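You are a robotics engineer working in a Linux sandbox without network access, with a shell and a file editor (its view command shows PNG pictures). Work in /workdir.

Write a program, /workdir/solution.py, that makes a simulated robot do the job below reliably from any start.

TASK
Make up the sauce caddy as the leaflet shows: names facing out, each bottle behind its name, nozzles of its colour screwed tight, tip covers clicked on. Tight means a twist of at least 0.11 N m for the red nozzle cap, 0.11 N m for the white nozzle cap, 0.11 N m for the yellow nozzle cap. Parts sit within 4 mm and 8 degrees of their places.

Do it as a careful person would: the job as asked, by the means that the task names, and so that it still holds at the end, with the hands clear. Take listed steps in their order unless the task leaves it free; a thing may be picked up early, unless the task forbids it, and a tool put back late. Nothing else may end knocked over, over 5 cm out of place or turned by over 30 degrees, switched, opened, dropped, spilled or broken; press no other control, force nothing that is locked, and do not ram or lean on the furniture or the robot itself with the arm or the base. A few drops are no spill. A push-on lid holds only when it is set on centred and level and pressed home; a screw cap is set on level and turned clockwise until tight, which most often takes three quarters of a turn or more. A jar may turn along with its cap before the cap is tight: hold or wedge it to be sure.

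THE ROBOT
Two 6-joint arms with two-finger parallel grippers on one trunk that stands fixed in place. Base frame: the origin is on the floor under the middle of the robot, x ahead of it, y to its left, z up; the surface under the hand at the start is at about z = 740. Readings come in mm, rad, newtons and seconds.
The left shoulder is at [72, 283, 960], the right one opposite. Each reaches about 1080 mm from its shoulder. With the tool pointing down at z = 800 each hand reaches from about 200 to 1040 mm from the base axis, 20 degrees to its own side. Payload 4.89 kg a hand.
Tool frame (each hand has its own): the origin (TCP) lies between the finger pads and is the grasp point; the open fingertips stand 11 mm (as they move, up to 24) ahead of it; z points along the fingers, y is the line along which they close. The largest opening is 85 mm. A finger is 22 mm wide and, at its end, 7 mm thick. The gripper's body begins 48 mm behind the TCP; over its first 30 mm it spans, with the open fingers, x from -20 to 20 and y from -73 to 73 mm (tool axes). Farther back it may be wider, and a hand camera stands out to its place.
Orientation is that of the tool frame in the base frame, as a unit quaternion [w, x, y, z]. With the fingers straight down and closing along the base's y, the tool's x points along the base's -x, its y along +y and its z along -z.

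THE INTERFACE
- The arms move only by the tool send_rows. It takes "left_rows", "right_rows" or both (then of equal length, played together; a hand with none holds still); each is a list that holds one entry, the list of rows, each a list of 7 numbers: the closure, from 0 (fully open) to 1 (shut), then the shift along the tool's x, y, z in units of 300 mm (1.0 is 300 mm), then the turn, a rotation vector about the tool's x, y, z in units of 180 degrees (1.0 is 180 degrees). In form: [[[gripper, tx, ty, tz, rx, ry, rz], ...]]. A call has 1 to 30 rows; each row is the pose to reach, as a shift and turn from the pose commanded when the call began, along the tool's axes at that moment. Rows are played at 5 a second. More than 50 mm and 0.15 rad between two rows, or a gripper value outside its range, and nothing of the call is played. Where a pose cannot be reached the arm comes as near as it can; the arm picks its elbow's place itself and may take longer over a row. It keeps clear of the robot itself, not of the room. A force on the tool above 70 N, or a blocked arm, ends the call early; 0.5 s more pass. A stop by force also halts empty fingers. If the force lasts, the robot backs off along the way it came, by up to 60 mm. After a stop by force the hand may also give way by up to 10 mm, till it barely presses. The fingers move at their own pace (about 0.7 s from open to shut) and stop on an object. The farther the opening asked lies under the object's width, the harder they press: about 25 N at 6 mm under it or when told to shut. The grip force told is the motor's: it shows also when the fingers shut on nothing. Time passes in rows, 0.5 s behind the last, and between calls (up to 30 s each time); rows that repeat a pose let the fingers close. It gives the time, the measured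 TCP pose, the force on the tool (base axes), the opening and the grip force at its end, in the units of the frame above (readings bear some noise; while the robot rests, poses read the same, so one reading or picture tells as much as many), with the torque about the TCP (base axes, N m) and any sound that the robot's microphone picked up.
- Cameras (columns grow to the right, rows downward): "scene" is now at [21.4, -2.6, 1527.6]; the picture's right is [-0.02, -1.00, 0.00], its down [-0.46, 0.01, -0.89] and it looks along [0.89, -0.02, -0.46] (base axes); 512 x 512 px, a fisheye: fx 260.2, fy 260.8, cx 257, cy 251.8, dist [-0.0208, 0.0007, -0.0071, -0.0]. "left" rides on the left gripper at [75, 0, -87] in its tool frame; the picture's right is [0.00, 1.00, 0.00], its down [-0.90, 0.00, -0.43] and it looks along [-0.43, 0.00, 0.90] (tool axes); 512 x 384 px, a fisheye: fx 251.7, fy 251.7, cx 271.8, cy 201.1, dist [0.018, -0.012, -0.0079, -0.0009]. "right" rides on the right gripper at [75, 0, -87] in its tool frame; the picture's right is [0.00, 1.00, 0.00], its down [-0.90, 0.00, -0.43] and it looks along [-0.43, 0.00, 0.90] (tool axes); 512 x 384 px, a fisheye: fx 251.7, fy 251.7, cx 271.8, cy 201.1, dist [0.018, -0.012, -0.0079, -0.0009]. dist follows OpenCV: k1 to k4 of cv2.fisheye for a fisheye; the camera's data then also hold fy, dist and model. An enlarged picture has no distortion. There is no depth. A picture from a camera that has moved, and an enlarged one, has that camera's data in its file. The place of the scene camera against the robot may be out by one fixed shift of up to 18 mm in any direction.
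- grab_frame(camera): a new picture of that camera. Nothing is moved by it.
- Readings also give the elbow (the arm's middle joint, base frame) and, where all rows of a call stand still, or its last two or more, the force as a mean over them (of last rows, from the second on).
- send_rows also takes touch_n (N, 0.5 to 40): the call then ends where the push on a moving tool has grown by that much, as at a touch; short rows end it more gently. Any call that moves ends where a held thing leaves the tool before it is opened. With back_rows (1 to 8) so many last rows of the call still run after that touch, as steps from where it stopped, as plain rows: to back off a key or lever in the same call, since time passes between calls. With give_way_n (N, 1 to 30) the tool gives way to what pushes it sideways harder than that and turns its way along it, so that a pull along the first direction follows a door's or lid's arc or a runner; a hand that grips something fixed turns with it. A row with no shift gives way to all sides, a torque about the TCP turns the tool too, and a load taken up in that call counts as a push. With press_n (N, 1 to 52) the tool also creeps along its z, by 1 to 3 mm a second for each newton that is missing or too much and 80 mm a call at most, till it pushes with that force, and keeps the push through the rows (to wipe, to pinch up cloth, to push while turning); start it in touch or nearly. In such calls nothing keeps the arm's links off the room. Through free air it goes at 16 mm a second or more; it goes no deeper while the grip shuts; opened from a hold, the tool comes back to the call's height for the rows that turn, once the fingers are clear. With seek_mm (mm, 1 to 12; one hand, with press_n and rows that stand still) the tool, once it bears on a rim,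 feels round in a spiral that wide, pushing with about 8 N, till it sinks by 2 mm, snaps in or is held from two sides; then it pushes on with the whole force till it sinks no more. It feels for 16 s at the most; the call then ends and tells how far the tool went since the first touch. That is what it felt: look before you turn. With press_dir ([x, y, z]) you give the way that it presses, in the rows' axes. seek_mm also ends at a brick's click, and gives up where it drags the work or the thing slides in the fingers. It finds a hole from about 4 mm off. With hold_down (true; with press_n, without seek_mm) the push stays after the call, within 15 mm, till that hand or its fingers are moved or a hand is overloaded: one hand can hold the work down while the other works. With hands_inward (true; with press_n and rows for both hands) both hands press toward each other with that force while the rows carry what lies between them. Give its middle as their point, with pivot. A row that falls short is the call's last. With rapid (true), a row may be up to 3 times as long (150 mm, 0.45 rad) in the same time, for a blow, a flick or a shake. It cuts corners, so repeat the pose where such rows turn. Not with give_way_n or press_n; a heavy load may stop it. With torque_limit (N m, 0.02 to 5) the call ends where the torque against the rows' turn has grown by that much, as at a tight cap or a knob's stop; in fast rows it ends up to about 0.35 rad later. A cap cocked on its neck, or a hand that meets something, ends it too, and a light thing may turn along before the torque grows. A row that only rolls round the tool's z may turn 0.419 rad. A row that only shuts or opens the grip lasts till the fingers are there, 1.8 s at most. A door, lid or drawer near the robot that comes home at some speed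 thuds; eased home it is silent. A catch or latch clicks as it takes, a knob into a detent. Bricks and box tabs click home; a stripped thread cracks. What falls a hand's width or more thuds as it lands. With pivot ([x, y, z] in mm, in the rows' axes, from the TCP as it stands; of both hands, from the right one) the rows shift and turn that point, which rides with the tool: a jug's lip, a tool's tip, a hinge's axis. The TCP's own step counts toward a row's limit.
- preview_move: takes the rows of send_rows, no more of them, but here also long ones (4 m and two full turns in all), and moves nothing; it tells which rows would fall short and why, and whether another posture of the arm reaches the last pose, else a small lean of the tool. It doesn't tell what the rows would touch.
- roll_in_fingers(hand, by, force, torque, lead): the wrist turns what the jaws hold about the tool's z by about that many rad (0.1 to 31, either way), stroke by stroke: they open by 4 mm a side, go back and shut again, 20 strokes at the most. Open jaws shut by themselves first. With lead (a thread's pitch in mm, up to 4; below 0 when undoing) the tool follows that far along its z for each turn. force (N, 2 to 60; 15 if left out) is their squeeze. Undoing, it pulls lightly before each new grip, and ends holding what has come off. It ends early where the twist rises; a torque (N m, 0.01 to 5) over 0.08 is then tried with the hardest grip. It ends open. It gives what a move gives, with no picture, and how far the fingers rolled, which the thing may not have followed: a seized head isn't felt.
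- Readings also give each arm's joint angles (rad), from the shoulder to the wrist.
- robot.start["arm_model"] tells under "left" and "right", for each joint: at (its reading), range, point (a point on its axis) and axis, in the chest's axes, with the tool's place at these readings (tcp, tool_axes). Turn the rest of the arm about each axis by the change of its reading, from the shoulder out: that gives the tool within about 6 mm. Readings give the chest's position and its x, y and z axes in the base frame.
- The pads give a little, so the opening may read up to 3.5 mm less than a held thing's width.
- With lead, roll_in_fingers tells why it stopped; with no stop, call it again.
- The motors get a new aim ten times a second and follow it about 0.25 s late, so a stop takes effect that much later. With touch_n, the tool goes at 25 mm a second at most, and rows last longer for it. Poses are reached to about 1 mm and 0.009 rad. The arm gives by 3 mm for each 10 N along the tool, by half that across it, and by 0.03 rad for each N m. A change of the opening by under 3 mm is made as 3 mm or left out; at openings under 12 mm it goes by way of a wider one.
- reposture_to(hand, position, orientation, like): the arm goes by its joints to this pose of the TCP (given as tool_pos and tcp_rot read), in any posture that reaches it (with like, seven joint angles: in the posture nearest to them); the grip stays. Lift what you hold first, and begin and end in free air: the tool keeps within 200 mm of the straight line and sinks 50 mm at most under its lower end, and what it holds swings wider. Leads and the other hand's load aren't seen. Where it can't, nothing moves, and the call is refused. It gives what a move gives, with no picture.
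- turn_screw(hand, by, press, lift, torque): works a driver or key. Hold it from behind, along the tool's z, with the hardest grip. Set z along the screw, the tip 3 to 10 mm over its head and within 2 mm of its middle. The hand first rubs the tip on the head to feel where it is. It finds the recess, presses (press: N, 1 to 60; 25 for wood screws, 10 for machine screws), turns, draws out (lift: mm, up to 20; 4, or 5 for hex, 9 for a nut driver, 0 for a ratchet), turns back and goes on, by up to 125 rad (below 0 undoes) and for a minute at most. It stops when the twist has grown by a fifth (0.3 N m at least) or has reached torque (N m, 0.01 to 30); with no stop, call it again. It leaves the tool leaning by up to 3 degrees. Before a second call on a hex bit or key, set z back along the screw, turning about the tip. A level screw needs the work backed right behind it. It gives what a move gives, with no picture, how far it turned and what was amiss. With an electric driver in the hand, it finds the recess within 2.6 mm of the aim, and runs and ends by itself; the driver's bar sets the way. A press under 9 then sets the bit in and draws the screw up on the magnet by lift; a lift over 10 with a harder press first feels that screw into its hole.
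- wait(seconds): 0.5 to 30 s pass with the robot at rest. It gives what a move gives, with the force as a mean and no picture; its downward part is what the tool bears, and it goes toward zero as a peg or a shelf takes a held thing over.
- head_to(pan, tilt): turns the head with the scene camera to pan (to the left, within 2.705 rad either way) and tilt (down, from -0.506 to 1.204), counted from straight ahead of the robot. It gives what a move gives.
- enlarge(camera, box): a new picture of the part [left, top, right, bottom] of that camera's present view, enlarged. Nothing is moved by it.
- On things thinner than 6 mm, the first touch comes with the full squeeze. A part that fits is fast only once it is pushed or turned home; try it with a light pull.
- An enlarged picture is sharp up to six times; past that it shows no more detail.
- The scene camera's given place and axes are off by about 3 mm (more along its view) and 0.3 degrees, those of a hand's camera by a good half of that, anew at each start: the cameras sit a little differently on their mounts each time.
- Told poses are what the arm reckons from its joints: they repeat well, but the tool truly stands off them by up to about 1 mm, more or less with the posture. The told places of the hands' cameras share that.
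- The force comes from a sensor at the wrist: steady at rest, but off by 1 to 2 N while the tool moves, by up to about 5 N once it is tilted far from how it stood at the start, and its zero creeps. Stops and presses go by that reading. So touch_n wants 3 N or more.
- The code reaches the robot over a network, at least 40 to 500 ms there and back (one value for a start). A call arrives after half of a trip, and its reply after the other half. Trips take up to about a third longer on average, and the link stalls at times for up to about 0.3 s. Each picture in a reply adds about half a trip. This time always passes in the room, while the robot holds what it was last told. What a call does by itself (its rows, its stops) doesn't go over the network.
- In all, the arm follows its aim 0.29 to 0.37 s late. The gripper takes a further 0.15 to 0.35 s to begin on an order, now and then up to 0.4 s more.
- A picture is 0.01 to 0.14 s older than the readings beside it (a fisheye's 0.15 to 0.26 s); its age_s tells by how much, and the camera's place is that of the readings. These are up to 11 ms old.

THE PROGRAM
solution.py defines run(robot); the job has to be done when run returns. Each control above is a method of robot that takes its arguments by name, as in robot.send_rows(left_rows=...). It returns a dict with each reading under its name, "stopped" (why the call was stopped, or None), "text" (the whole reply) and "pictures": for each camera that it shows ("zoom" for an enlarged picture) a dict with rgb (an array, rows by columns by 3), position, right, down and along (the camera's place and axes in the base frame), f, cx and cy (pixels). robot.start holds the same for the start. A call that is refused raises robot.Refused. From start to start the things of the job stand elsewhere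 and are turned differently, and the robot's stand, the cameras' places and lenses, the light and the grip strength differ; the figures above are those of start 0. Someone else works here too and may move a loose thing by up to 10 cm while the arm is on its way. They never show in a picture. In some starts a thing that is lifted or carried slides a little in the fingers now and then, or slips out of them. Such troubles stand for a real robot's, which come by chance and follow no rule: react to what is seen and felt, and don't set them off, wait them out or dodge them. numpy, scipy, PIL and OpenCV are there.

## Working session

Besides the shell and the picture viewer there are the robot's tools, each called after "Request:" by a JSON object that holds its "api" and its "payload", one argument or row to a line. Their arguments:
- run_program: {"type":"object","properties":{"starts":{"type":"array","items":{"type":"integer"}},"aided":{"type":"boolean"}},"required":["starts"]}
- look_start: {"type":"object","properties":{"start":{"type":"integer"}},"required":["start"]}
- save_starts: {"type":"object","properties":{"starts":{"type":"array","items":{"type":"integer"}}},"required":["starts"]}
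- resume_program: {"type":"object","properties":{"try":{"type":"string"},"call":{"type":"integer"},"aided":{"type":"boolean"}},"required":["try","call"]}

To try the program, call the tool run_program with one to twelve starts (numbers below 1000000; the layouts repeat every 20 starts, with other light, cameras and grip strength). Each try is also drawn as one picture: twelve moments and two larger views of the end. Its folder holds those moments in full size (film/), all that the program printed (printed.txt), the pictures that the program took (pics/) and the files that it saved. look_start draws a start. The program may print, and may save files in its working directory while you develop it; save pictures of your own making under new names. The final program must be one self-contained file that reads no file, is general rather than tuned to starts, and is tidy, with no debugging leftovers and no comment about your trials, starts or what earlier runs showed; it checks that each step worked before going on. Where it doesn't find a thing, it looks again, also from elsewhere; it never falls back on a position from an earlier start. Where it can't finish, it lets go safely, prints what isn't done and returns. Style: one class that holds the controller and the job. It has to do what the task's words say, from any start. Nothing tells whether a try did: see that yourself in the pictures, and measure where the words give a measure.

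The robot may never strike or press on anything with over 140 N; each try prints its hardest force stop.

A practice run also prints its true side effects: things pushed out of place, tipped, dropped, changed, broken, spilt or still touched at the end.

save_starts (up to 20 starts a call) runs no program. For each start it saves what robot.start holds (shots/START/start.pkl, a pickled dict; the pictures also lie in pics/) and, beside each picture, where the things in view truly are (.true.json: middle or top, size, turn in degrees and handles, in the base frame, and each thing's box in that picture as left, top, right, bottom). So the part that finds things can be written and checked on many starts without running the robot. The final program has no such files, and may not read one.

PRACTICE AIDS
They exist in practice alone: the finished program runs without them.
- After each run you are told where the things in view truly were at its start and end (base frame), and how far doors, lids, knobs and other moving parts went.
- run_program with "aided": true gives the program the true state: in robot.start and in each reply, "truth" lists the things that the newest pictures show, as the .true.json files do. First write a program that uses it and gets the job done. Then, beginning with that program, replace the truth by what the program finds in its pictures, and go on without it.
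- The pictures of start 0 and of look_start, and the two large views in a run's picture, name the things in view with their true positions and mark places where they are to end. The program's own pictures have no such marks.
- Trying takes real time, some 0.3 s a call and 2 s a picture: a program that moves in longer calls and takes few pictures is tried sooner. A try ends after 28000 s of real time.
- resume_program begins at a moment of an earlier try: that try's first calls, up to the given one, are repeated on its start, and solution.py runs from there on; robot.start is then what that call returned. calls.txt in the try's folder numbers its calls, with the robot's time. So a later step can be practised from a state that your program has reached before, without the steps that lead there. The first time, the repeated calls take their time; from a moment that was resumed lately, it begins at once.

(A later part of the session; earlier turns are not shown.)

```bash
cd /workdir; cat src/a_geom.py src/b_shapes.py src/c_vision.py
```

```text
"""Make up the sauce caddy: name strip, bottles, nozzle caps, tip covers, in the leaflet's order.

Lengths are in mm and angles in degrees unless a name says otherwise. A pose is a 4 x 4 matrix.
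"""
import itertools
from collections import namedtuple
from contextlib import contextmanager, nullcontext
from functools import partial

import cv2
import numpy as np
from scipy.sparse import csr_matrix
from scipy.sparse.csgraph import dijkstra
from scipy.spatial import ConvexHull
from scipy.spatial.distance import cdist
from scipy.spatial.transform import Rotation

HANDS = ("right", "left")
COLOURS = ("red", "white", "yellow")
TABLE = 740.0
UP = np.array([0.0, 0.0, 1.0])


# ------------------------------------------------------------------ poses

def pose_at(xyz=(0, 0, 0), yaw=0.0, pitch=0.0):
    cy, sy = np.cos(np.radians(yaw)), np.sin(np.radians(yaw))
    cp, sp = np.cos(np.radians(pitch)), np.sin(np.radians(pitch))
    return np.array([[cy * cp, -sy, cy * sp, xyz[0]], [sy * cp, cy, sy * sp, xyz[1]],
                     [-sp, 0, cp, xyz[2]], [0, 0, 0, 1.0]])


def tool_at(xyz, yaw=0.0, tilt=0.0):
    """Fingers down and closing level. Tilt swings the fingertips toward the heading yaw; the camera is behind."""
    return pose_at(xyz, yaw, 180.0 - tilt)


def heading_of(vector):
    return np.degrees(np.arctan2(vector[1], vector[0]))


def yaw_of(pose):
    return heading_of(np.cross(pose[:3, 1], UP))


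def tilt_of(tool):
    ahead = pose_at(yaw=yaw_of(tool))[:3, 0]
    return np.degrees(np.arctan2(tool[:3, 2] @ ahead, -tool[2, 2]))


def lean_of(pose):
    return np.degrees(np.arccos(np.clip(pose[2, 2], -1, 1)))


def wrap(angle):
    return (angle + 180.0) % 360.0 - 180.0


def apply(pose, points):
    return np.asarray(points, float) @ pose[:3, :3].T + pose[:3, 3]


def shifted(pose, by):
    return pose_at(by) @ pose


def nudge(step):
    """Pose of a shift and a rotation vector (rad)."""
    pose = pose_at(step[:3])
    pose[:3, :3] = Rotation.from_rotvec(step[3:]).as_matrix()
    return pose


def swung(pose, axis, onto):
    """The pose turned about its origin the shortest way that brings one of its axes onto a direction."""
    turned = pose.copy()
    turned[:3, :3] = Rotation.align_vectors([onto], [pose[:3, axis]])[0].as_matrix() @ pose[:3, :3]
    return turned


def step_of(pose):
    return np.r_[pose[:3, 3], Rotation.from_matrix(pose[:3, :3]).as_rotvec()]


inv = np.linalg.inv
norm = np.linalg.norm


# ------------------------------------------------------------------ shapes of the parts
# A shape has convex "solids" (point clouds) and further "edges" (rows of point and tangent).

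def ring(radius, z, count=36, x=0.0):
    angle = np.arange(count) * 2 * np.pi / count
    return np.c_[x + radius * np.cos(angle), radius * np.sin(angle), np.full(count, float(z))]


def lathe(*profile):
    return np.vstack([ring(radius, z) for z, radius in profile])


def lattice(xs, ys, zs):
    return np.array(list(itertools.product(xs, ys, zs)), float)


def line(start, end, count):
    start, end = np.array(start, float), np.array(end, float)
    return np.c_[np.linspace(start, end, count), np.tile((end - start) / norm(end - start), (count, 1))]


def circle(radius, z, count=36, x=0.0):
    return np.c_[ring(radius, z, count, x), np.cross(UP, ring(1.0, 0, count))]


CADDY_HEIGHT, LEDGE_HEIGHT, CLIP_HEIGHT = 49.0, 10.0, 40.0
HOLE_PITCH, HOLE_RADIUS, HOLE_FLOOR = 72.0, 25.65, 9.0
STRIP_HEIGHT, STRIP_ON_REST, LABEL_PITCH = 55.0, 8.0, 67.3
BOTTLE_HEIGHT, CAP_HEIGHT, COVER_HEIGHT, COVER_RADIUS = 142.0, 47.0, 19.0, 7.1


def rims(holes):
    return np.vstack([circle(HOLE_RADIUS, CADDY_HEIGHT, x=HOLE_PITCH * k) for k in holes])


# The caddy, the strip, its rest and the leaflet: x runs left to right as seen from the front, y to the back.
CADDY = {"solids": [lattice((-114.8, 114.8), (-39.9, 39.9), (0, CADDY_HEIGHT)),
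                    lattice((-114.8, 114.8), (-49.5, 0), (0, LEDGE_HEIGHT)),
                    lattice((-113.5, -97), (-49.3, -40), (LEDGE_HEIGHT, CLIP_HEIGHT)),
                    lattice((97, 113.5), (-49.3, -40), (LEDGE_HEIGHT, CLIP_HEIGHT))],
         "edges": rims((-1, 0, 1))}
CADDY_FRONT = lattice((-112, 112), (-40,), (3, 46))
STRIP = {"solids": [lattice((-104, 104), (-2, 2), (0, STRIP_HEIGHT))],
         "edges": np.vstack([line((x, -1.3, STRIP_HEIGHT), (x, 1.3, STRIP_HEIGHT), 8) for x in (-104, 104)])}
REST = {"solids": [lattice((-65, 65), (-25, 25), (0, 8)), lattice((-65, 65), (-12, 12), (8, 26))]}
LEAFLET = {"solids": [np.vstack([lattice((-210, 210), (0, 193), (0,)), lattice((-210, 210), (96,), (265,))])]}
LEAFLET_FOOT = {"solids": [], "edges": np.vstack([
    line((190, 0, 0), (-190, 0, 0), 24), line((-210, 3, 8), (-210, 25, 69), 12), line((210, 25, 69), (210, 3, 8), 12)])}
LABELS = {"solids": [lattice((x - 28.3, x + 28.3), (-2,), (11.5, 45.3)) for x in (-LABEL_PITCH, 0, LABEL_PITCH)]}
BOTTLE = {"solids": [lathe((0, 22), (3, 25), (116, 25), (128, 16.9)), lathe((128, 16.9), (141, 16.9), (BOTTLE_HEIGHT, 16))]}
CAP = {"solids": [lathe((0, 20.8), (16.2, 20.8), (17, 20)), lathe((17, 8), (35, 4)),
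                  lathe((35, 4), (45.5, 4), (CAP_HEIGHT, 2.6))]}
COVER = {"solids": [lathe((0, 6.5), (0.5, COVER_RADIUS), (16, COVER_RADIUS), (COVER_HEIGHT, 4.8))]}
LEEWAY = {"solids": [lattice((-200, 200), (-130, 130), (0, 195))]}
SHAPES = {"caddy": CADDY, "strip": STRIP, "rest": REST, "leaflet": LEAFLET, "bottle": BOTTLE, "cap": CAP, "cover": COVER,
          "leeway": LEEWAY}
OPEN_PADS = {"solids": [], "edges": np.vstack([
    part for s in (-1, 1) for part in (
        line((-11, s * 42.6, -22), (-11, s * 42.6, 4), 24), line((-6, s * 42.6, 11.1), (6, s * 42.6, 11.1), 14),
        line((11, s * 49.1, -1), (11, s * 49.1, 5), 8), line((9.4, s * 44, 9.5), (9.4, s * 48, 9.5), 8))])}


def kind_of(name):
    return name.split()[-1]


def shape_of(name):
    return SHAPES[kind_of(name)]


def middle_of(shape):
    corners = np.vstack(shape["solids"] or [shape["edges"][:, :3]])
    return (corners.min(0) + corners.max(0)) / 2


def centre_of(name, pose):
    return apply(pose, middle_of(shape_of(name)))


def bottom_of(name, pose):
    return apply(pose, np.vstack(shape_of(name)["solids"]))[:, 2].min()


def grounded(name, pose, height=0.0):
    return shifted(pose, (height - bottom_of(name, pose)) * UP)


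def fallen(name, yaws, rolls=(90,)):
    """The poses at the origin in which a part may lie on its side, or the strip on a face."""
    if name == "strip":
        leans = [nudge(np.radians((0, 0, 0, roll, 0, 0))) for roll in rolls]
    else:
        leans = [pose_at(pitch=pitch) for pitch in ((90, 120) if kind_of(name) == "cap" else (90,))]
    return [grounded(name, pose_at(yaw=yaw) @ lean) for lean in leans for yaw in yaws]


def settled(name, pose):
    """A measured pose set right: nothing sinks into the worktop, and a strip that is nearly flat on it is so."""
    if name == "strip" and centre_of(name, pose)[2] < TABLE + 7 and abs(pose[2, 2]) < 0.12 and abs(pose[2, 0]) < 0.025:
        level = swung(pose, 1, pose[2, 1] * UP)
        return grounded(name, shifted(level, centre_of(name, pose) - centre_of(name, level)), TABLE)
    return shifted(pose, max(0, TABLE - bottom_of(name, pose)) * UP)


def is_flat(name, pose):
    return name == "strip" and lean_of(pose) > 45


def tip_ahead(opening):
    """How far the fingertips stand ahead of the TCP: they swing forward as they close."""
    return 11.1 + 57.2 * (np.cos(np.arcsin((opening / 2 - 5.1) / 57.2)) - np.cos(np.arcsin(37.5 / 57.2))) * 0.945


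def finger_solids(opening):
    inner, tip = opening / 2, tip_ahead(opening)
    solids = [lattice((-20, 20), (-38, 38), (-48, -70))]
    for s in (-1, 1):
        solids.append(lattice((-11, 11), (s * inner, s * (inner + 7)), (tip, tip - 38)))
        solids.append(np.vstack([lattice((-8, 8), (s * (inner + 7), s * (inner + 13)), (tip - 17,)),
                                 lattice((-19, 19), (s * (inner + 1), s * (inner + 27)), (tip - 45,)),
                                 lattice((-19, 19), (s * 10, s * 70), (-68,))]))
    return solids


# ------------------------------------------------------------------ pictures
# A view is a picture without distortion: "camera" (pose: right, down, along), f, centre and rgb.

def make_view(picture, camera):
    rgb = cv2.GaussianBlur(picture["rgb"].astype(np.float32), (0, 0), 0.9)
    total = rgb.sum(2) + 30.0
    tones = np.dstack([0.3 * np.log(total), (rgb[..., 0] - rgb[..., 1]) / total * 1.5,
                       (rgb[..., 1] - rgb[..., 2]) / total * 1.5])
    return {"camera": camera, "f": picture["f"], "centre": np.array([picture["cx"], picture["cy"]]),
            "rgb": rgb, "tones": tones.astype(np.float32)}


def camera_of(picture):
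    camera = pose_at(picture["position"])
    camera[:3, :3] = Rotation.from_matrix(np.c_[picture["right"], picture["down"], picture["along"]]).as_matrix()
    return camera


def project(view, points):
    local = (np.asarray(points, float) - view["camera"][:3, 3]) @ view["camera"][:3, :3]
    return view["centre"] + view["f"] * local[..., :2] / np.maximum(local[..., 2:], 1.0)


def sample(image, pixels):
    pixels = np.asarray(pixels, np.float32)
    return cv2.remap(image, pixels[..., 0], pixels[..., 1], cv2.INTER_LINEAR)


def hull(pixels):
    """Indices of the corners of the convex outline, and the outward normal of each side."""
    corners = cv2.convexHull(pixels.astype(np.float32), returnPoints=False)[:, 0]
    sides = np.roll(pixels[corners], -1, 0) - pixels[corners]
    return corners, np.c_[sides[:, 1], -sides[:, 0]] / (norm(sides, axis=1, keepdims=True) + 1e-9)


def outside_by(pixels, cloud):
    corners, normals = hull(cloud)
    return (pixels @ normals.T - (cloud[corners] * normals).sum(1)).max(1)


def behind(points, solid, eye):
    """Which of the points lie behind all the faces that the solid turns to the eye."""
    planes = ConvexHull(solid).equations
    facing = planes[planes[:, :3] @ eye + planes[:, 3] > 0]
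    return (points @ facing[:, :3].T + facing[:, 3]).max(1, initial=0) < 1


def contour(view, shape, pose, blockers=()):
    """Points of the shape's visible edges (in its own frame), their pixels and normals, and the visible share."""
    clouds = [project(view, apply(pose, solid)) for solid in shape["solids"]]
    spacing = max(2.5, np.ptp(np.vstack(clouds), axis=0).sum() / 80) if clouds else 0
    points, normals = [], []
    for solid, cloud in zip(shape["solids"], clouds):
        corners, outward = hull(cloud)
        loop = np.r_[corners, corners[0]]
        run = np.r_[0, np.cumsum(norm(np.diff(cloud[loop], axis=0), axis=1))]
        at = np.arange(spacing / 2, run[-1], spacing)
        found = np.c_[tuple(np.interp(at, run, solid[loop, k]) for k in range(3))]
        pixels = project(view, apply(pose, found))
        free = np.ones(len(at), bool)
        for other in clouds:
            if other is not cloud:
                free &= outside_by(pixels, other) > 1.0
        points.append(found[free])
        normals.append(outward[np.searchsorted(run, at) - 1][free])
    if "edges" in shape:
        start, tangent = shape["edges"][:, :3], shape["edges"][:, 3:]
        along = project(view, apply(pose, start + 0.2 * tangent)) - project(view, apply(pose, start))
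        points.append(start)
        normals.append(np.c_[along[:, 1], -along[:, 0]] / (norm(along, axis=1, keepdims=True) + 1e-9))
    points, normals = np.vstack(points), np.vstack(normals)
    world, eye = apply(pose, points), view["camera"][:3, 3]
    pixels = project(view, world)
    seen = ((pixels > 4) & (pixels < np.array(view["rgb"].shape[1::-1]) - 5)).all(1)
    for blocker in blockers:
        if ((blocker - eye) @ view["camera"][:3, 2]).min() > 5:
            covered = outside_by(pixels, project(view, blocker)) < 3
            seen &= ~(covered & behind(world, blocker, eye)) if covered.any() else True
    return points[seen], pixels[seen], normals[seen], seen.sum() / max(1, len(seen))


def edge_offsets(view, pixels, normals, reach):
    """How far along each normal the clearest edge lies, and whether there is one."""
    steps = np.arange(-reach - 1.5, reach + 1.6, 0.5)
    profile = sample(view["tones"], pixels[:, None] + normals[:, None] * steps[:, None])
    slope, steps = norm(profile[:, 4:] - profile[:, :-4], axis=2), steps[2:-2]
    before, middle, after = slope[:, :-2], slope[:, 1:-1], slope[:, 2:]
    peaks = middle * (middle >= before) * (middle >= after) * (1 - 0.5 * (steps[1:-1] / reach) ** 2)
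    pick = np.arange(len(pixels)), peaks.argmax(1)
    bend = np.minimum(before[pick] - 2 * middle[pick] + after[pick], -1e-9)
    return steps[1:-1][pick[1]] + 0.25 * (before[pick] - after[pick]) / bend, peaks[pick] > 0.014


def best_shift(view, pixels, normals, reach):
    """Shift in the picture, within reach, that lays the contour best on edges, and the share of it that then does."""
    if "slopes" not in view:
        small = cv2.pyrDown(view["tones"])
        across, down = (cv2.Sobel(small, cv2.CV_32F, *order) / 4 for order in ((1, 0), (0, 1)))
        slopes = [norm(across * np.cos(a) + down * np.sin(a), axis=2) for a in np.arange(8) * np.pi / 8]
        view["slopes"] = [cv2.dilate((s * s / (s * s + 0.04 ** 2)).astype(np.float32), np.ones((3, 3))) + 0.3 * np.minimum(s, 0.3)
                          for s in slopes]
    half = int(reach / 2) + 1
    padded = [np.pad(s, half + 1) for s in view["slopes"]]
    bins = np.round(np.arctan2(normals[:, 1], normals[:, 0]) * 8 / np.pi).astype(int) % 8
    score = sum(padded[b][v + 1:v + 2 * half + 2, u + 1:u + 2 * half + 2]
                for b, (u, v) in zip(bins, np.round(pixels / 2).astype(int))) / len(pixels)
    row, column = np.unravel_index(score.argmax(), score.shape)
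    return 2.0 * np.array([column - half, row - half]), score.max()


def pixel_rates(view, pose, points, freedoms):
    """Pixel motion of the points for a unit of each freedom (rows of shift and turn in the shape's frame)."""
    here = project(view, apply(pose, points))
    return np.stack([(project(view, apply(pose @ nudge(f * 1e-3), points)) - here) * 1e3 for f in freedoms], -1)


def align(view, shape, pose, freedoms, search, blockers=()):
    """Slide the shape by up to search mm to where its contour matches; the first two freedoms do the sliding."""
    score = 0.0
    for reach in (search, search / 3):
        points, pixels, normals, _ = contour(view, shape, pose, blockers)
        if len(points) < 12:
            return pose, 0.0
        scale = view["f"] / norm(apply(pose, points.mean(0)) - view["camera"][:3, 3])
        shift, score = best_shift(view, pixels, normals, min(200, reach * scale))
        rates = pixel_rates(view, pose, points, freedoms[:2]).mean(0)
        pose = pose @ nudge(np.linalg.lstsq(rates, shift, rcond=0.05)[0] @ freedoms[:2])
    return pose, score


def refine(views, shape, pose, freedoms, blockers=(), reaches=(9, 6, 4, 3, 2.5, 2.5)):
    """Fit the pose to the edges in the views. Each freedom is scaled to how far it is expected to go.

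    Reaches count in pixels, or in quarters of a millimetre where those are larger.
    Returns the pose and the share of the visible contour that lies on an edge.
    """
    moved, match = np.zeros(len(freedoms)), 0.0
    for reach in reaches:
        rates, offsets, clear = [], [], []
        for view in views:
            points, pixels, normals, _ = contour(view, shape, pose, blockers)
            if len(points) >= 12:
                unit = max(1.0, 0.25 * view["f"] / norm(apply(pose, points.mean(0)) - view["camera"][:3, 3]))
                offset, found = edge_offsets(view, pixels, normals, reach * unit)
                rates.append(np.einsum("nk,nkf->nf", normals, pixel_rates(view, pose, points, freedoms)) / unit)
                offsets.append(offset / unit)
                clear.append(found)
        if not rates:
            return pose, 0.0
        rates, offsets, clear = np.vstack(rates), np.concatenate(offsets), np.concatenate(clear)
        step = np.zeros(len(freedoms))
        for width in np.linspace(reach, max(0.7, reach / 4), 5):
            weighted = rates.T * clear / (1 + ((offsets - rates @ step) / width) ** 2) ** 2
            step = np.linalg.solve(weighted @ rates + np.eye(len(step)), weighted @ offsets - moved)
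        pose, moved = pose @ nudge(step @ freedoms), moved + step
        match = np.mean(clear & (np.abs(offsets - rates @ step) < 1.5))
    return pose, match


def freedoms_of(pose, shifts=(), turns=(), about=None):
    """Freedoms of a shape at pose from shifts (mm) and turns (degrees, about a point) given in the base frame."""
    back = pose[:3, :3].T
    pivot = np.zeros(3) if about is None else apply(inv(pose), about)
    turns = [back @ np.radians(turn) for turn in turns]
    return np.array([np.r_[back @ shift, 0, 0, 0] for shift in shifts] + [np.r_[np.cross(pivot, t), t] for t in turns])


def calibrate(picture, mount):
    """The hand camera's true pose in the tool frame, from the outline of the open finger pads."""
    view = make_view(picture, mount)
    turns = np.degrees(0.003) * mount[:3, :3].T
    freedoms = freedoms_of(np.eye(4), 2.5 * mount[:3, :3].T, turns, mount[:3, 3])
    starts = [align(view, OPEN_PADS, pose_at(depth * mount[:3, 2]), freedoms, 9) for depth in (-6, -3, 0, 3, 6)]
    pose, match = max((refine([view], OPEN_PADS, start, freedoms) for start, _ in starts), key=lambda fit: fit[1])
    return inv(pose) @ mount, match
```

```bash
cd /workdir; (bash dev/mockall.sh > /tmp/mockall.txt 2>&1 &) ; cat src/d_find.py src/e_reach.py
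```

```text
# ------------------------------------------------------------------ finding things by their colour

def join_views(views):
    """One wide view from neighbouring views of one camera."""
    camera = pose_at(views[0]["camera"][:3, 3])
    camera[:3, :3] = Rotation.from_matrix([view["camera"][:3, :3] for view in views]).mean().as_matrix()
    wide = {"camera": camera, "f": views[0]["f"], "centre": np.array([600.0, 290.0])}
    rays = cast(wide, np.dstack(np.meshgrid(np.arange(1200.0), np.arange(580.0))))
    for key in ("rgb", "tones"):
        wide[key] = np.zeros((580, 1200, 3), np.float32)
    for view in views:
        pixels = project(view, camera[:3, 3] + 1000 * rays)
        inside = ((pixels > 0) & (pixels < np.array(view["rgb"].shape[1::-1]) - 1)).all(2)
        for key in ("rgb", "tones"):
            wide[key][inside] = sample(view[key], pixels)[inside]
    return wide


def cast(view, pixels):
    local = (np.asarray(pixels, float) - view["centre"]) / view["f"]
    return local @ view["camera"][:3, :2].T + view["camera"][:3, 2]


def land(view, pixels, height):
    """Where the rays through the pixels reach a height."""
    rays, eye = cast(view, pixels), view["camera"][:3, 3]
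    return eye + rays * (height - eye[2]) / np.minimum(rays[..., 2:], -1e-3)


def on_worktop(points):
    ahead, aside = points[..., 0], np.abs(points[..., 1])
    return (ahead > 345) & (ahead < 1200) & (aside < np.minimum(680, ahead + 120))


def within(centre, radius):
    return lambda points: on_worktop(points) & (norm((points - centre)[..., :2], axis=-1) < radius)


def silhouette(view, solids, grow=0):
    mask = np.zeros(view["rgb"].shape[:2], np.uint8)
    for solid in solids:
        if ((solid - view["camera"][:3, 3]) @ view["camera"][:3, 2]).min() > 5:
            pixels = project(view, solid)
            corners = np.round(pixels[hull(pixels)[0]]).astype(np.int32)
            cv2.fillConvexPoly(mask, corners, 1)
            if grow:
                cv2.polylines(mask, [corners], True, 1, 2 * grow)
    return mask > 0


def tints(view):
    """A mask for each colour, judged against the grey of the worktop."""
    if "tints" not in view:
        rgb = view["rgb"]
        rows, columns = np.mgrid[:rgb.shape[0]:4, :rgb.shape[1]:4]
        spots, few = land(view, np.dstack([columns, rows]), TABLE), rgb[::4, ::4]
        grey = on_worktop(spots) & (few.min(2) > 0.6 * few.max(2)) & (few.mean(2) > 40)
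        grey &= (spots[..., 0] > 550) & (spots[..., 0] < 1050) | (view["camera"][0, 3] > 200)
        rgb = (rgb + 1) / (np.median(few[grey], 0) if grey.any() else 100.0)
        hues = {"red": (0.36, 0.33), "yellow": (0.82, 0.25), "wood": (0.78, 0.56), "grey": (1.0, 0.95)}
        nearest = np.argmin([norm(rgb[..., 1:] / rgb[..., :1] - hue, axis=2) for hue in hues.values()], 0)
        masks, light = {name: nearest == k for k, name in enumerate(hues)}, rgb.mean(2)
        masks["white"] = masks["grey"] * np.clip((light - 1.15) / 0.2, 0, 1)
        masks["dark"] = np.clip((0.85 - rgb.max(2)) / 0.25, 0, 1)
        masks["grey"] = masks["grey"] * (1 - masks["white"] - masks["dark"])
        around = cv2.medianBlur(np.uint8(view["rgb"].max(2)), 201)
        masks["darker"] = np.clip((0.78 - view["rgb"].max(2) / (around + 1.0)) / 0.2, 0, 1)
        view["tints"] = masks
    return view["tints"]


def placed(view, pixel, shape, stance, caddy=None):
    """The pose that has the shape's middle at the pixel: on the caddy if that is given and there, else on the worktop.

    The stance is that pose at the origin.
    """
    middle = apply(stance, middle_of(shape))
    raised = land(view, pixel, TABLE + CADDY_HEIGHT + middle[2])
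    if caddy is not None and (np.abs(apply(inv(caddy), raised)[:2]) < (115, 40)).all():
        return shifted(stance, raised - middle)
    return shifted(stance, land(view, pixel, TABLE + middle[2]) - middle)


def spot(view, shape, stances, inside, outside, region, slack, caddy):
    """The pose, and its score, where evidence lies best just inside and outside the contour.

    Region tells where to try the stances, and slack how far off the contour may be.
    """
    reach, middle = int(view["f"] / 16), middle_of(shape)
    pad = 2 * reach
    inner, outer = np.pad(inside, pad), np.pad(outside, pad)

    def attempt(stance, pixel):
        pose = placed(view, pixel, shape, stance, caddy)
        _, pixels, normals, seen = contour(view, shape, pose)
        if seen < 0.4:
            return 0.0, stance, pixel
        margin = 0.6 + slack * view["f"] / norm(apply(pose, middle) - view["camera"][:3, 3])
        depths = np.resize([margin, 2.5 * margin], (len(pixels), 1))
        score = sum(image[v - reach:v + reach + 1, u - reach:u + reach + 1]
                    for image, side in ((inner, -depths), (outer, margin))
                    for u, v in np.round(pixels + np.clip(side, -reach, reach) * normals + pad).astype(int))
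        row, column = np.unravel_index(cv2.GaussianBlur(score, (0, 0), 1).argmax(), score.shape)
        return score[row, column] / len(pixels), stance, pixel + (column - reach, row - reach)

    pixels = np.argwhere(inside > 0.4)[:, ::-1]
    floors = [TABLE] + [TABLE + CADDY_HEIGHT] * (caddy is not None)
    pixels = pixels[np.any([region(land(view, pixels, floor + apply(stances[0], middle)[2])) for floor in floors], 0)]
    cells, counts = np.unique(pixels // int(1.5 * reach), axis=0, return_counts=True)
    tried = [attempt(stance, pixel) for cell in cells[counts > 8]
             for pixel in [pixels[(pixels // int(1.5 * reach) == cell).all(1)].mean(0)] for stance in stances]
    tried = [attempt(stance, pixel) for _, stance, pixel in sorted(tried, key=lambda each: -each[0])[:8]]
    found = [(placed(view, pixel, shape, stance, caddy), score) for score, stance, pixel in tried]
    return max((each for each in found if region(apply(each[0], middle))), key=lambda each: each[1], default=(None, 0.0))


def detect(view, name, hidden=(), region=on_worktop, dropped=False, caddy=None):
    """Pose and score of the named thing in the view. Pixels of the hidden solids are no evidence.

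    The caddy's pose is given where the thing may lie on it or, for the caddy itself, where parts are mounted on it.
    """
    colour, _, kind = name.rpartition(" ")
    masks, free = tints(view), ~silhouette(view, hidden, 3)
    own = sum(masks[tint] for tint in {"caddy": ["wood"], "leaflet": ["white"], "strip": COLOURS}.get(kind, [colour]))
    inside, outside, slack = own - 0.5 * masks["grey"], -1.5 * own, 1.6
    shape, stances = {"solids": SHAPES[kind]["solids"]}, [np.eye(4)]
    if kind == "leaflet":
        shape, stances = LEAFLET_FOOT, [pose_at(yaw=yaw) for yaw in range(-126, -53, 4)]
    elif kind == "caddy":
        stances = [pose_at(yaw=yaw) for yaw in range(0, 360, 4)]
        if caddy is not None:
            inside = inside + 0.5 * (1 - masks["grey"] - own)
            stances, caddy = [pose_at(yaw=yaw_of(caddy) + yaw) for yaw in range(-45, 46, 3)], None
    elif kind == "strip" and dropped:
        stances = fallen(name, range(0, 180, 5), (90, 60, 120, 30, 150, 0))
        board = masks["darker"] * ~masks["wood"]
        inside, outside, slack = np.maximum(board, 0.7 * (masks["red"] | masks["yellow"])), -board, 2.4
    elif kind == "strip":
        shape, stances = LABELS, [pose_at((0, 0, STRIP_ON_REST), yaw) for yaw in range(-150, -29, 5)]
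        inside, outside = 0.5 * (own - masks["dark"] - masks["grey"]), 1.2 * masks["dark"] - 0.6
    elif kind == "cover" or dropped:
        stances += fallen(name, {"cap": range(0, 360, 10), "bottle": range(0, 360, 6), "cover": range(0, 180, 20)}[kind])
    return spot(view, shape, stances, np.float32(inside * free), np.float32(outside * free), region, slack, caddy)

# ------------------------------------------------------------------ reach and clearance
# Hands and loads are sets of balls (rows of x, y, z, radius). A stance is x, y, z, yaw, tilt of a tool.

FAR = 40.0
WRIST, TRUNK, SHOULDER = 242.0, 70.0, 115.0


def shoulder_of(hand):
    return np.array([60.0, 420.0 if hand == "left" else -420.0, 960.0])


def posture(hand, tools):
    """For each tool pose: the strain of the arm (infinite out of reach) and the balls of wrist and forearm."""
    shoulder, along, closing = shoulder_of(hand), tools[:, :3, 2], tools[:, :3, 1]
    side = np.sign(shoulder[1])
    wrist = tools[:, :3, 3] - WRIST * along
    away = wrist - shoulder
    swing = np.arctan2(away[:, 1], away[:, 0]) + side * np.arcsin(134 / np.maximum(norm(away[:, :2], axis=1), 135))
    outward = np.c_[np.cos(swing), np.sin(swing), 0 * swing]
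    lateral = np.cross(UP, outward)
    link = np.cross(along, lateral)
    link /= norm(link, axis=1, keepdims=True) + 1e-9
    roll = np.degrees(np.arctan2((closing * link).sum(1), (closing * np.cross(link, along)).sum(1)))
    fold = np.degrees(np.arcsin(np.clip(side * (along * lateral).sum(1), -1, 1)))
    knuckle = wrist - 100 * link
    fore = knuckle + 134 * side * lateral
    span = norm(fore - shoulder, axis=1)
    used = np.abs(np.c_[roll / 167, (span - 525) / 280, (fold + 7) / 62])
    strain = np.where(used.max(1) < 1, 0.3 * used[:, 0] + (used ** 8).sum(1), np.inf)
    rise = np.arcsin((fore - shoulder)[:, 2] / span) + np.arccos(np.clip((span ** 2 + 26800) / (850 * span), -1, 1))
    elbow = shoulder + 425 * (outward * np.cos(rise)[:, None] + UP * np.sin(rise)[:, None])
    centres = np.stack([wrist, knuckle] + [fore + share * (elbow - fore) for share in (0, 0.2, 0.4, 0.6)], 1)
    return strain, np.dstack([centres, np.broadcast_to([60, 80, 72, 60, 60, 60], centres.shape[:2])])


def hand_balls(opening):
    inner, tip, wide = opening / 2, tip_ahead(opening), 42 + opening / 8
    balls = [(0, 0, -95, 42), (0, 0, -130, 42), (0, 0, -165, 44), (0, 0, -200, 48), (75, 0, -103, 31), (-42, 0, -98, 29),
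             (-42, 0, -125, 29), (0, 0, -66, 22)]
    for s in (-1, 1):
        balls += [(x, s * (inner + 3.5), tip - z, 3.5) for x in (-7.5, 7.5) for z in (3.5, 11)]
        balls += [(x, s * (inner + 7), tip - z, 7) for x in (-4.5, 4.5) for z in (20, 30)]
        balls += [(x, s * (inner + 14), tip - 45, 13) for x in (-6, 6)]
        balls += [(0, s * (inner / 2 + wide / 2), tip - 64, 20), (0, s * wide, -70, 21)]
    return np.array(balls)


def load_balls(shape, pose):
    corners = np.vstack(shape["solids"])
    points = lattice(*[np.linspace(low, high, int((high - low) / 28) + 2) for low, high in zip(corners.min(0), corners.max(0))])
    return np.c_[apply(pose, points), np.zeros(len(points))]


def carried(tools, balls):
    centres = balls[:, :3] @ tools[:, :3, :3].transpose(0, 2, 1) + tools[:, None, :3, 3]
    return np.dstack([centres, np.broadcast_to(balls[:, 3], centres.shape[:2])])


def least_gap(balls, low, high, distance):
    """For each set of balls the gap, up to FAR, to something in the box from low to high."""
    flat = balls.reshape(-1, 4)
    near = np.flatnonzero(flat[:, 2] - flat[:, 3] < high[2] + FAR)
    for k in (0, 1):
        near = near[np.abs(flat[near, k] - (low[k] + high[k]) / 2) - flat[near, 3] < (high[k] - low[k]) / 2 + FAR]
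    gaps = np.full(len(balls), FAR)
    np.minimum.at(gaps, near // balls.shape[1], distance(flat[near, :3]) - flat[near, 3])
    return gaps


def gap_to(balls, shape, pose):
    if "planes" not in shape:
        shape["planes"] = [np.unique(ConvexHull(solid).equations.round(3), axis=0) for solid in shape["solids"]]

    def distance(points):
        local, distances = apply(inv(pose), points), []
        for solid, planes in zip(shape["solids"], shape["planes"]):
            boxed = norm(np.maximum(0, np.maximum(solid.min(0) - local, local - solid.max(0))), axis=1)
            flat = (local @ planes[:, :3].T + planes[:, 3]).max(1)
            distances.append(np.where(flat > 0, np.maximum(flat, boxed), flat))
        return np.min(distances, 0)

    corners = apply(pose, np.vstack(shape["solids"]))
    return least_gap(balls, corners.min(0), corners.max(0), distance)


def gap_between(balls, others):
    centres, radii = others[:, :3], others[:, 3:]
    return least_gap(balls, (centres - radii).min(0), (centres + radii).max(0),
                     lambda points: (cdist(centres, points) - radii).min(0))


def stance_of(hand, tool):
    """The tool's stance, with the yaw unwrapped the way that the wrist can roll."""
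    away = tool[:2, 3] - WRIST * tool[:2, 2] - shoulder_of(hand)[:2]
    facing = heading_of(away) + np.degrees(np.sign(shoulder_of(hand)[1]) * 134 / norm(away))
    return np.r_[tool[:3, 3], facing + wrap(yaw_of(tool) - facing), tilt_of(tool)]


def tools_of(stances):
    stances = np.reshape(stances, (-1, 5))
    tools = np.tile(np.eye(4), (len(stances), 1, 1))
    tools[:, :3, :3] = Rotation.from_euler("ZY", stances[:, 3:] * (1, -1) + (0, 180), degrees=True).as_matrix()
    tools[:, :3, 3] = stances[:, :3]
    return tools


def eased(rows):
    """Shares of a move of that many full rows, starting and ending gently."""
    speeds = np.minimum(np.minimum(*[np.arange(1, int(rows) + 4)[::way] for way in (1, -1)]) / 3, 1)
    return np.cumsum(speeds) / speeds.sum() if rows > 0.4 else np.ones(1)


def effort_of(changes, pace):
    """How many rows the changes of stance take."""
    return np.maximum(norm(changes[..., :3], axis=-1) / pace, norm(changes[..., 3:], axis=-1) / 7)


def paced(way, pace):
    """The tool poses along a way through stances, call by call."""
    run = np.r_[0, np.cumsum(effort_of(np.diff(way, axis=0), pace))]
    calls = int(run[-1] / 20) + 1
    for call in range(calls):
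        at = (call + eased(run[-1] / calls)) * run[-1] / calls
        yield tools_of(np.transpose([np.interp(at, run, column) for column in np.transpose(way)]))


def stances_round(start, end, turning):
    """A grid of stances round the straight way: along it, aside and in height; and where its ends are in the grid.

    Turning gives the yaw and tilt as shares of the way, each with its values.
    """
    shares, angles = turning
    level = (end - start)[:2] if norm((end - start)[:2]) > 1 else np.array([1.0, 0.0])
    count = int(max(norm(level) / 30, norm(np.diff(angles, axis=0), axis=1).sum() / 9)) + 2
    beyond = np.array([30, 60, 90]) / norm(level)
    along = np.r_[-beyond[::-1], np.linspace(0, 1, count), 1 + beyond]
    heights = np.unique(np.r_[start[2], end[2], TABLE + np.array([55, 80, 105, 130, 160, 190, 220, 255, 295, 345, 400])])
    grid = np.zeros((len(along), 15, len(heights), 5))
    grid[..., :2] = start[:2] + along[:, None, None, None] * level
    grid[..., :2] += np.arange(-7, 8)[:, None, None] * 30 * np.array([-level[1], level[0]]) / norm(level)
    grid[..., 2] = heights
    grid[..., 3:] = np.transpose([np.interp(along, shares, column) for column in np.transpose(angles)])[:, None, None]
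    return grid, (3, 7, np.searchsorted(heights, start[2])), (count + 2, 7, np.searchsorted(heights, end[2]))


def turnings(start, end):
    """Ways to get from one yaw and tilt to the other: evenly, by way of fingers down, late, early."""
    first, last = start[3:], end[3:]
    yield (0, 1), (first, last)
    yield (0, 0.3, 0.7, 1), (first, first * (1, 0), last * (1, 0), last)
    yield (0, 0.6, 1), (first, first, last)
    yield (0, 0.4, 1), (first, last, last)


def cheapest_way(grid, tolls, first, last):
    """The stances from the first place in the grid to the last for the least toll, corners rounded; or None."""
    index, stances = np.arange(tolls.size).reshape(tolls.shape), grid.reshape(-1, 5)
    padded = np.pad(np.where(np.isfinite(tolls), index, -1), 1, constant_values=-1)
    blocks = np.lib.stride_tricks.sliding_window_view(padded, (3, 3, 3)).reshape(-1, 27)[:, 13:]
    here, there = np.repeat(blocks[:, 0], 13), blocks[:, 1:].ravel()
    here, there = here[(here >= 0) & (there >= 0)], there[(here >= 0) & (there >= 0)]
    weights = (tolls.ravel()[here] + tolls.ravel()[there]) * (effort_of(stances[here] - stances[there], 25) + 1e-3)
    graph = csr_matrix((weights, (here, there)), (tolls.size, tolls.size))
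    before = dijkstra(graph, directed=False, indices=index[last], return_predecessors=True)[1]
    path = [index[first]]
    while before[path[-1]] >= 0:
        path.append(before[path[-1]])
    if path[-1] != index[last]:
        return None
    way = stances[path]
    way[1:-1] = (way[:-2] + 2 * way[1:-1] + way[2:]) / 4
    return way
```

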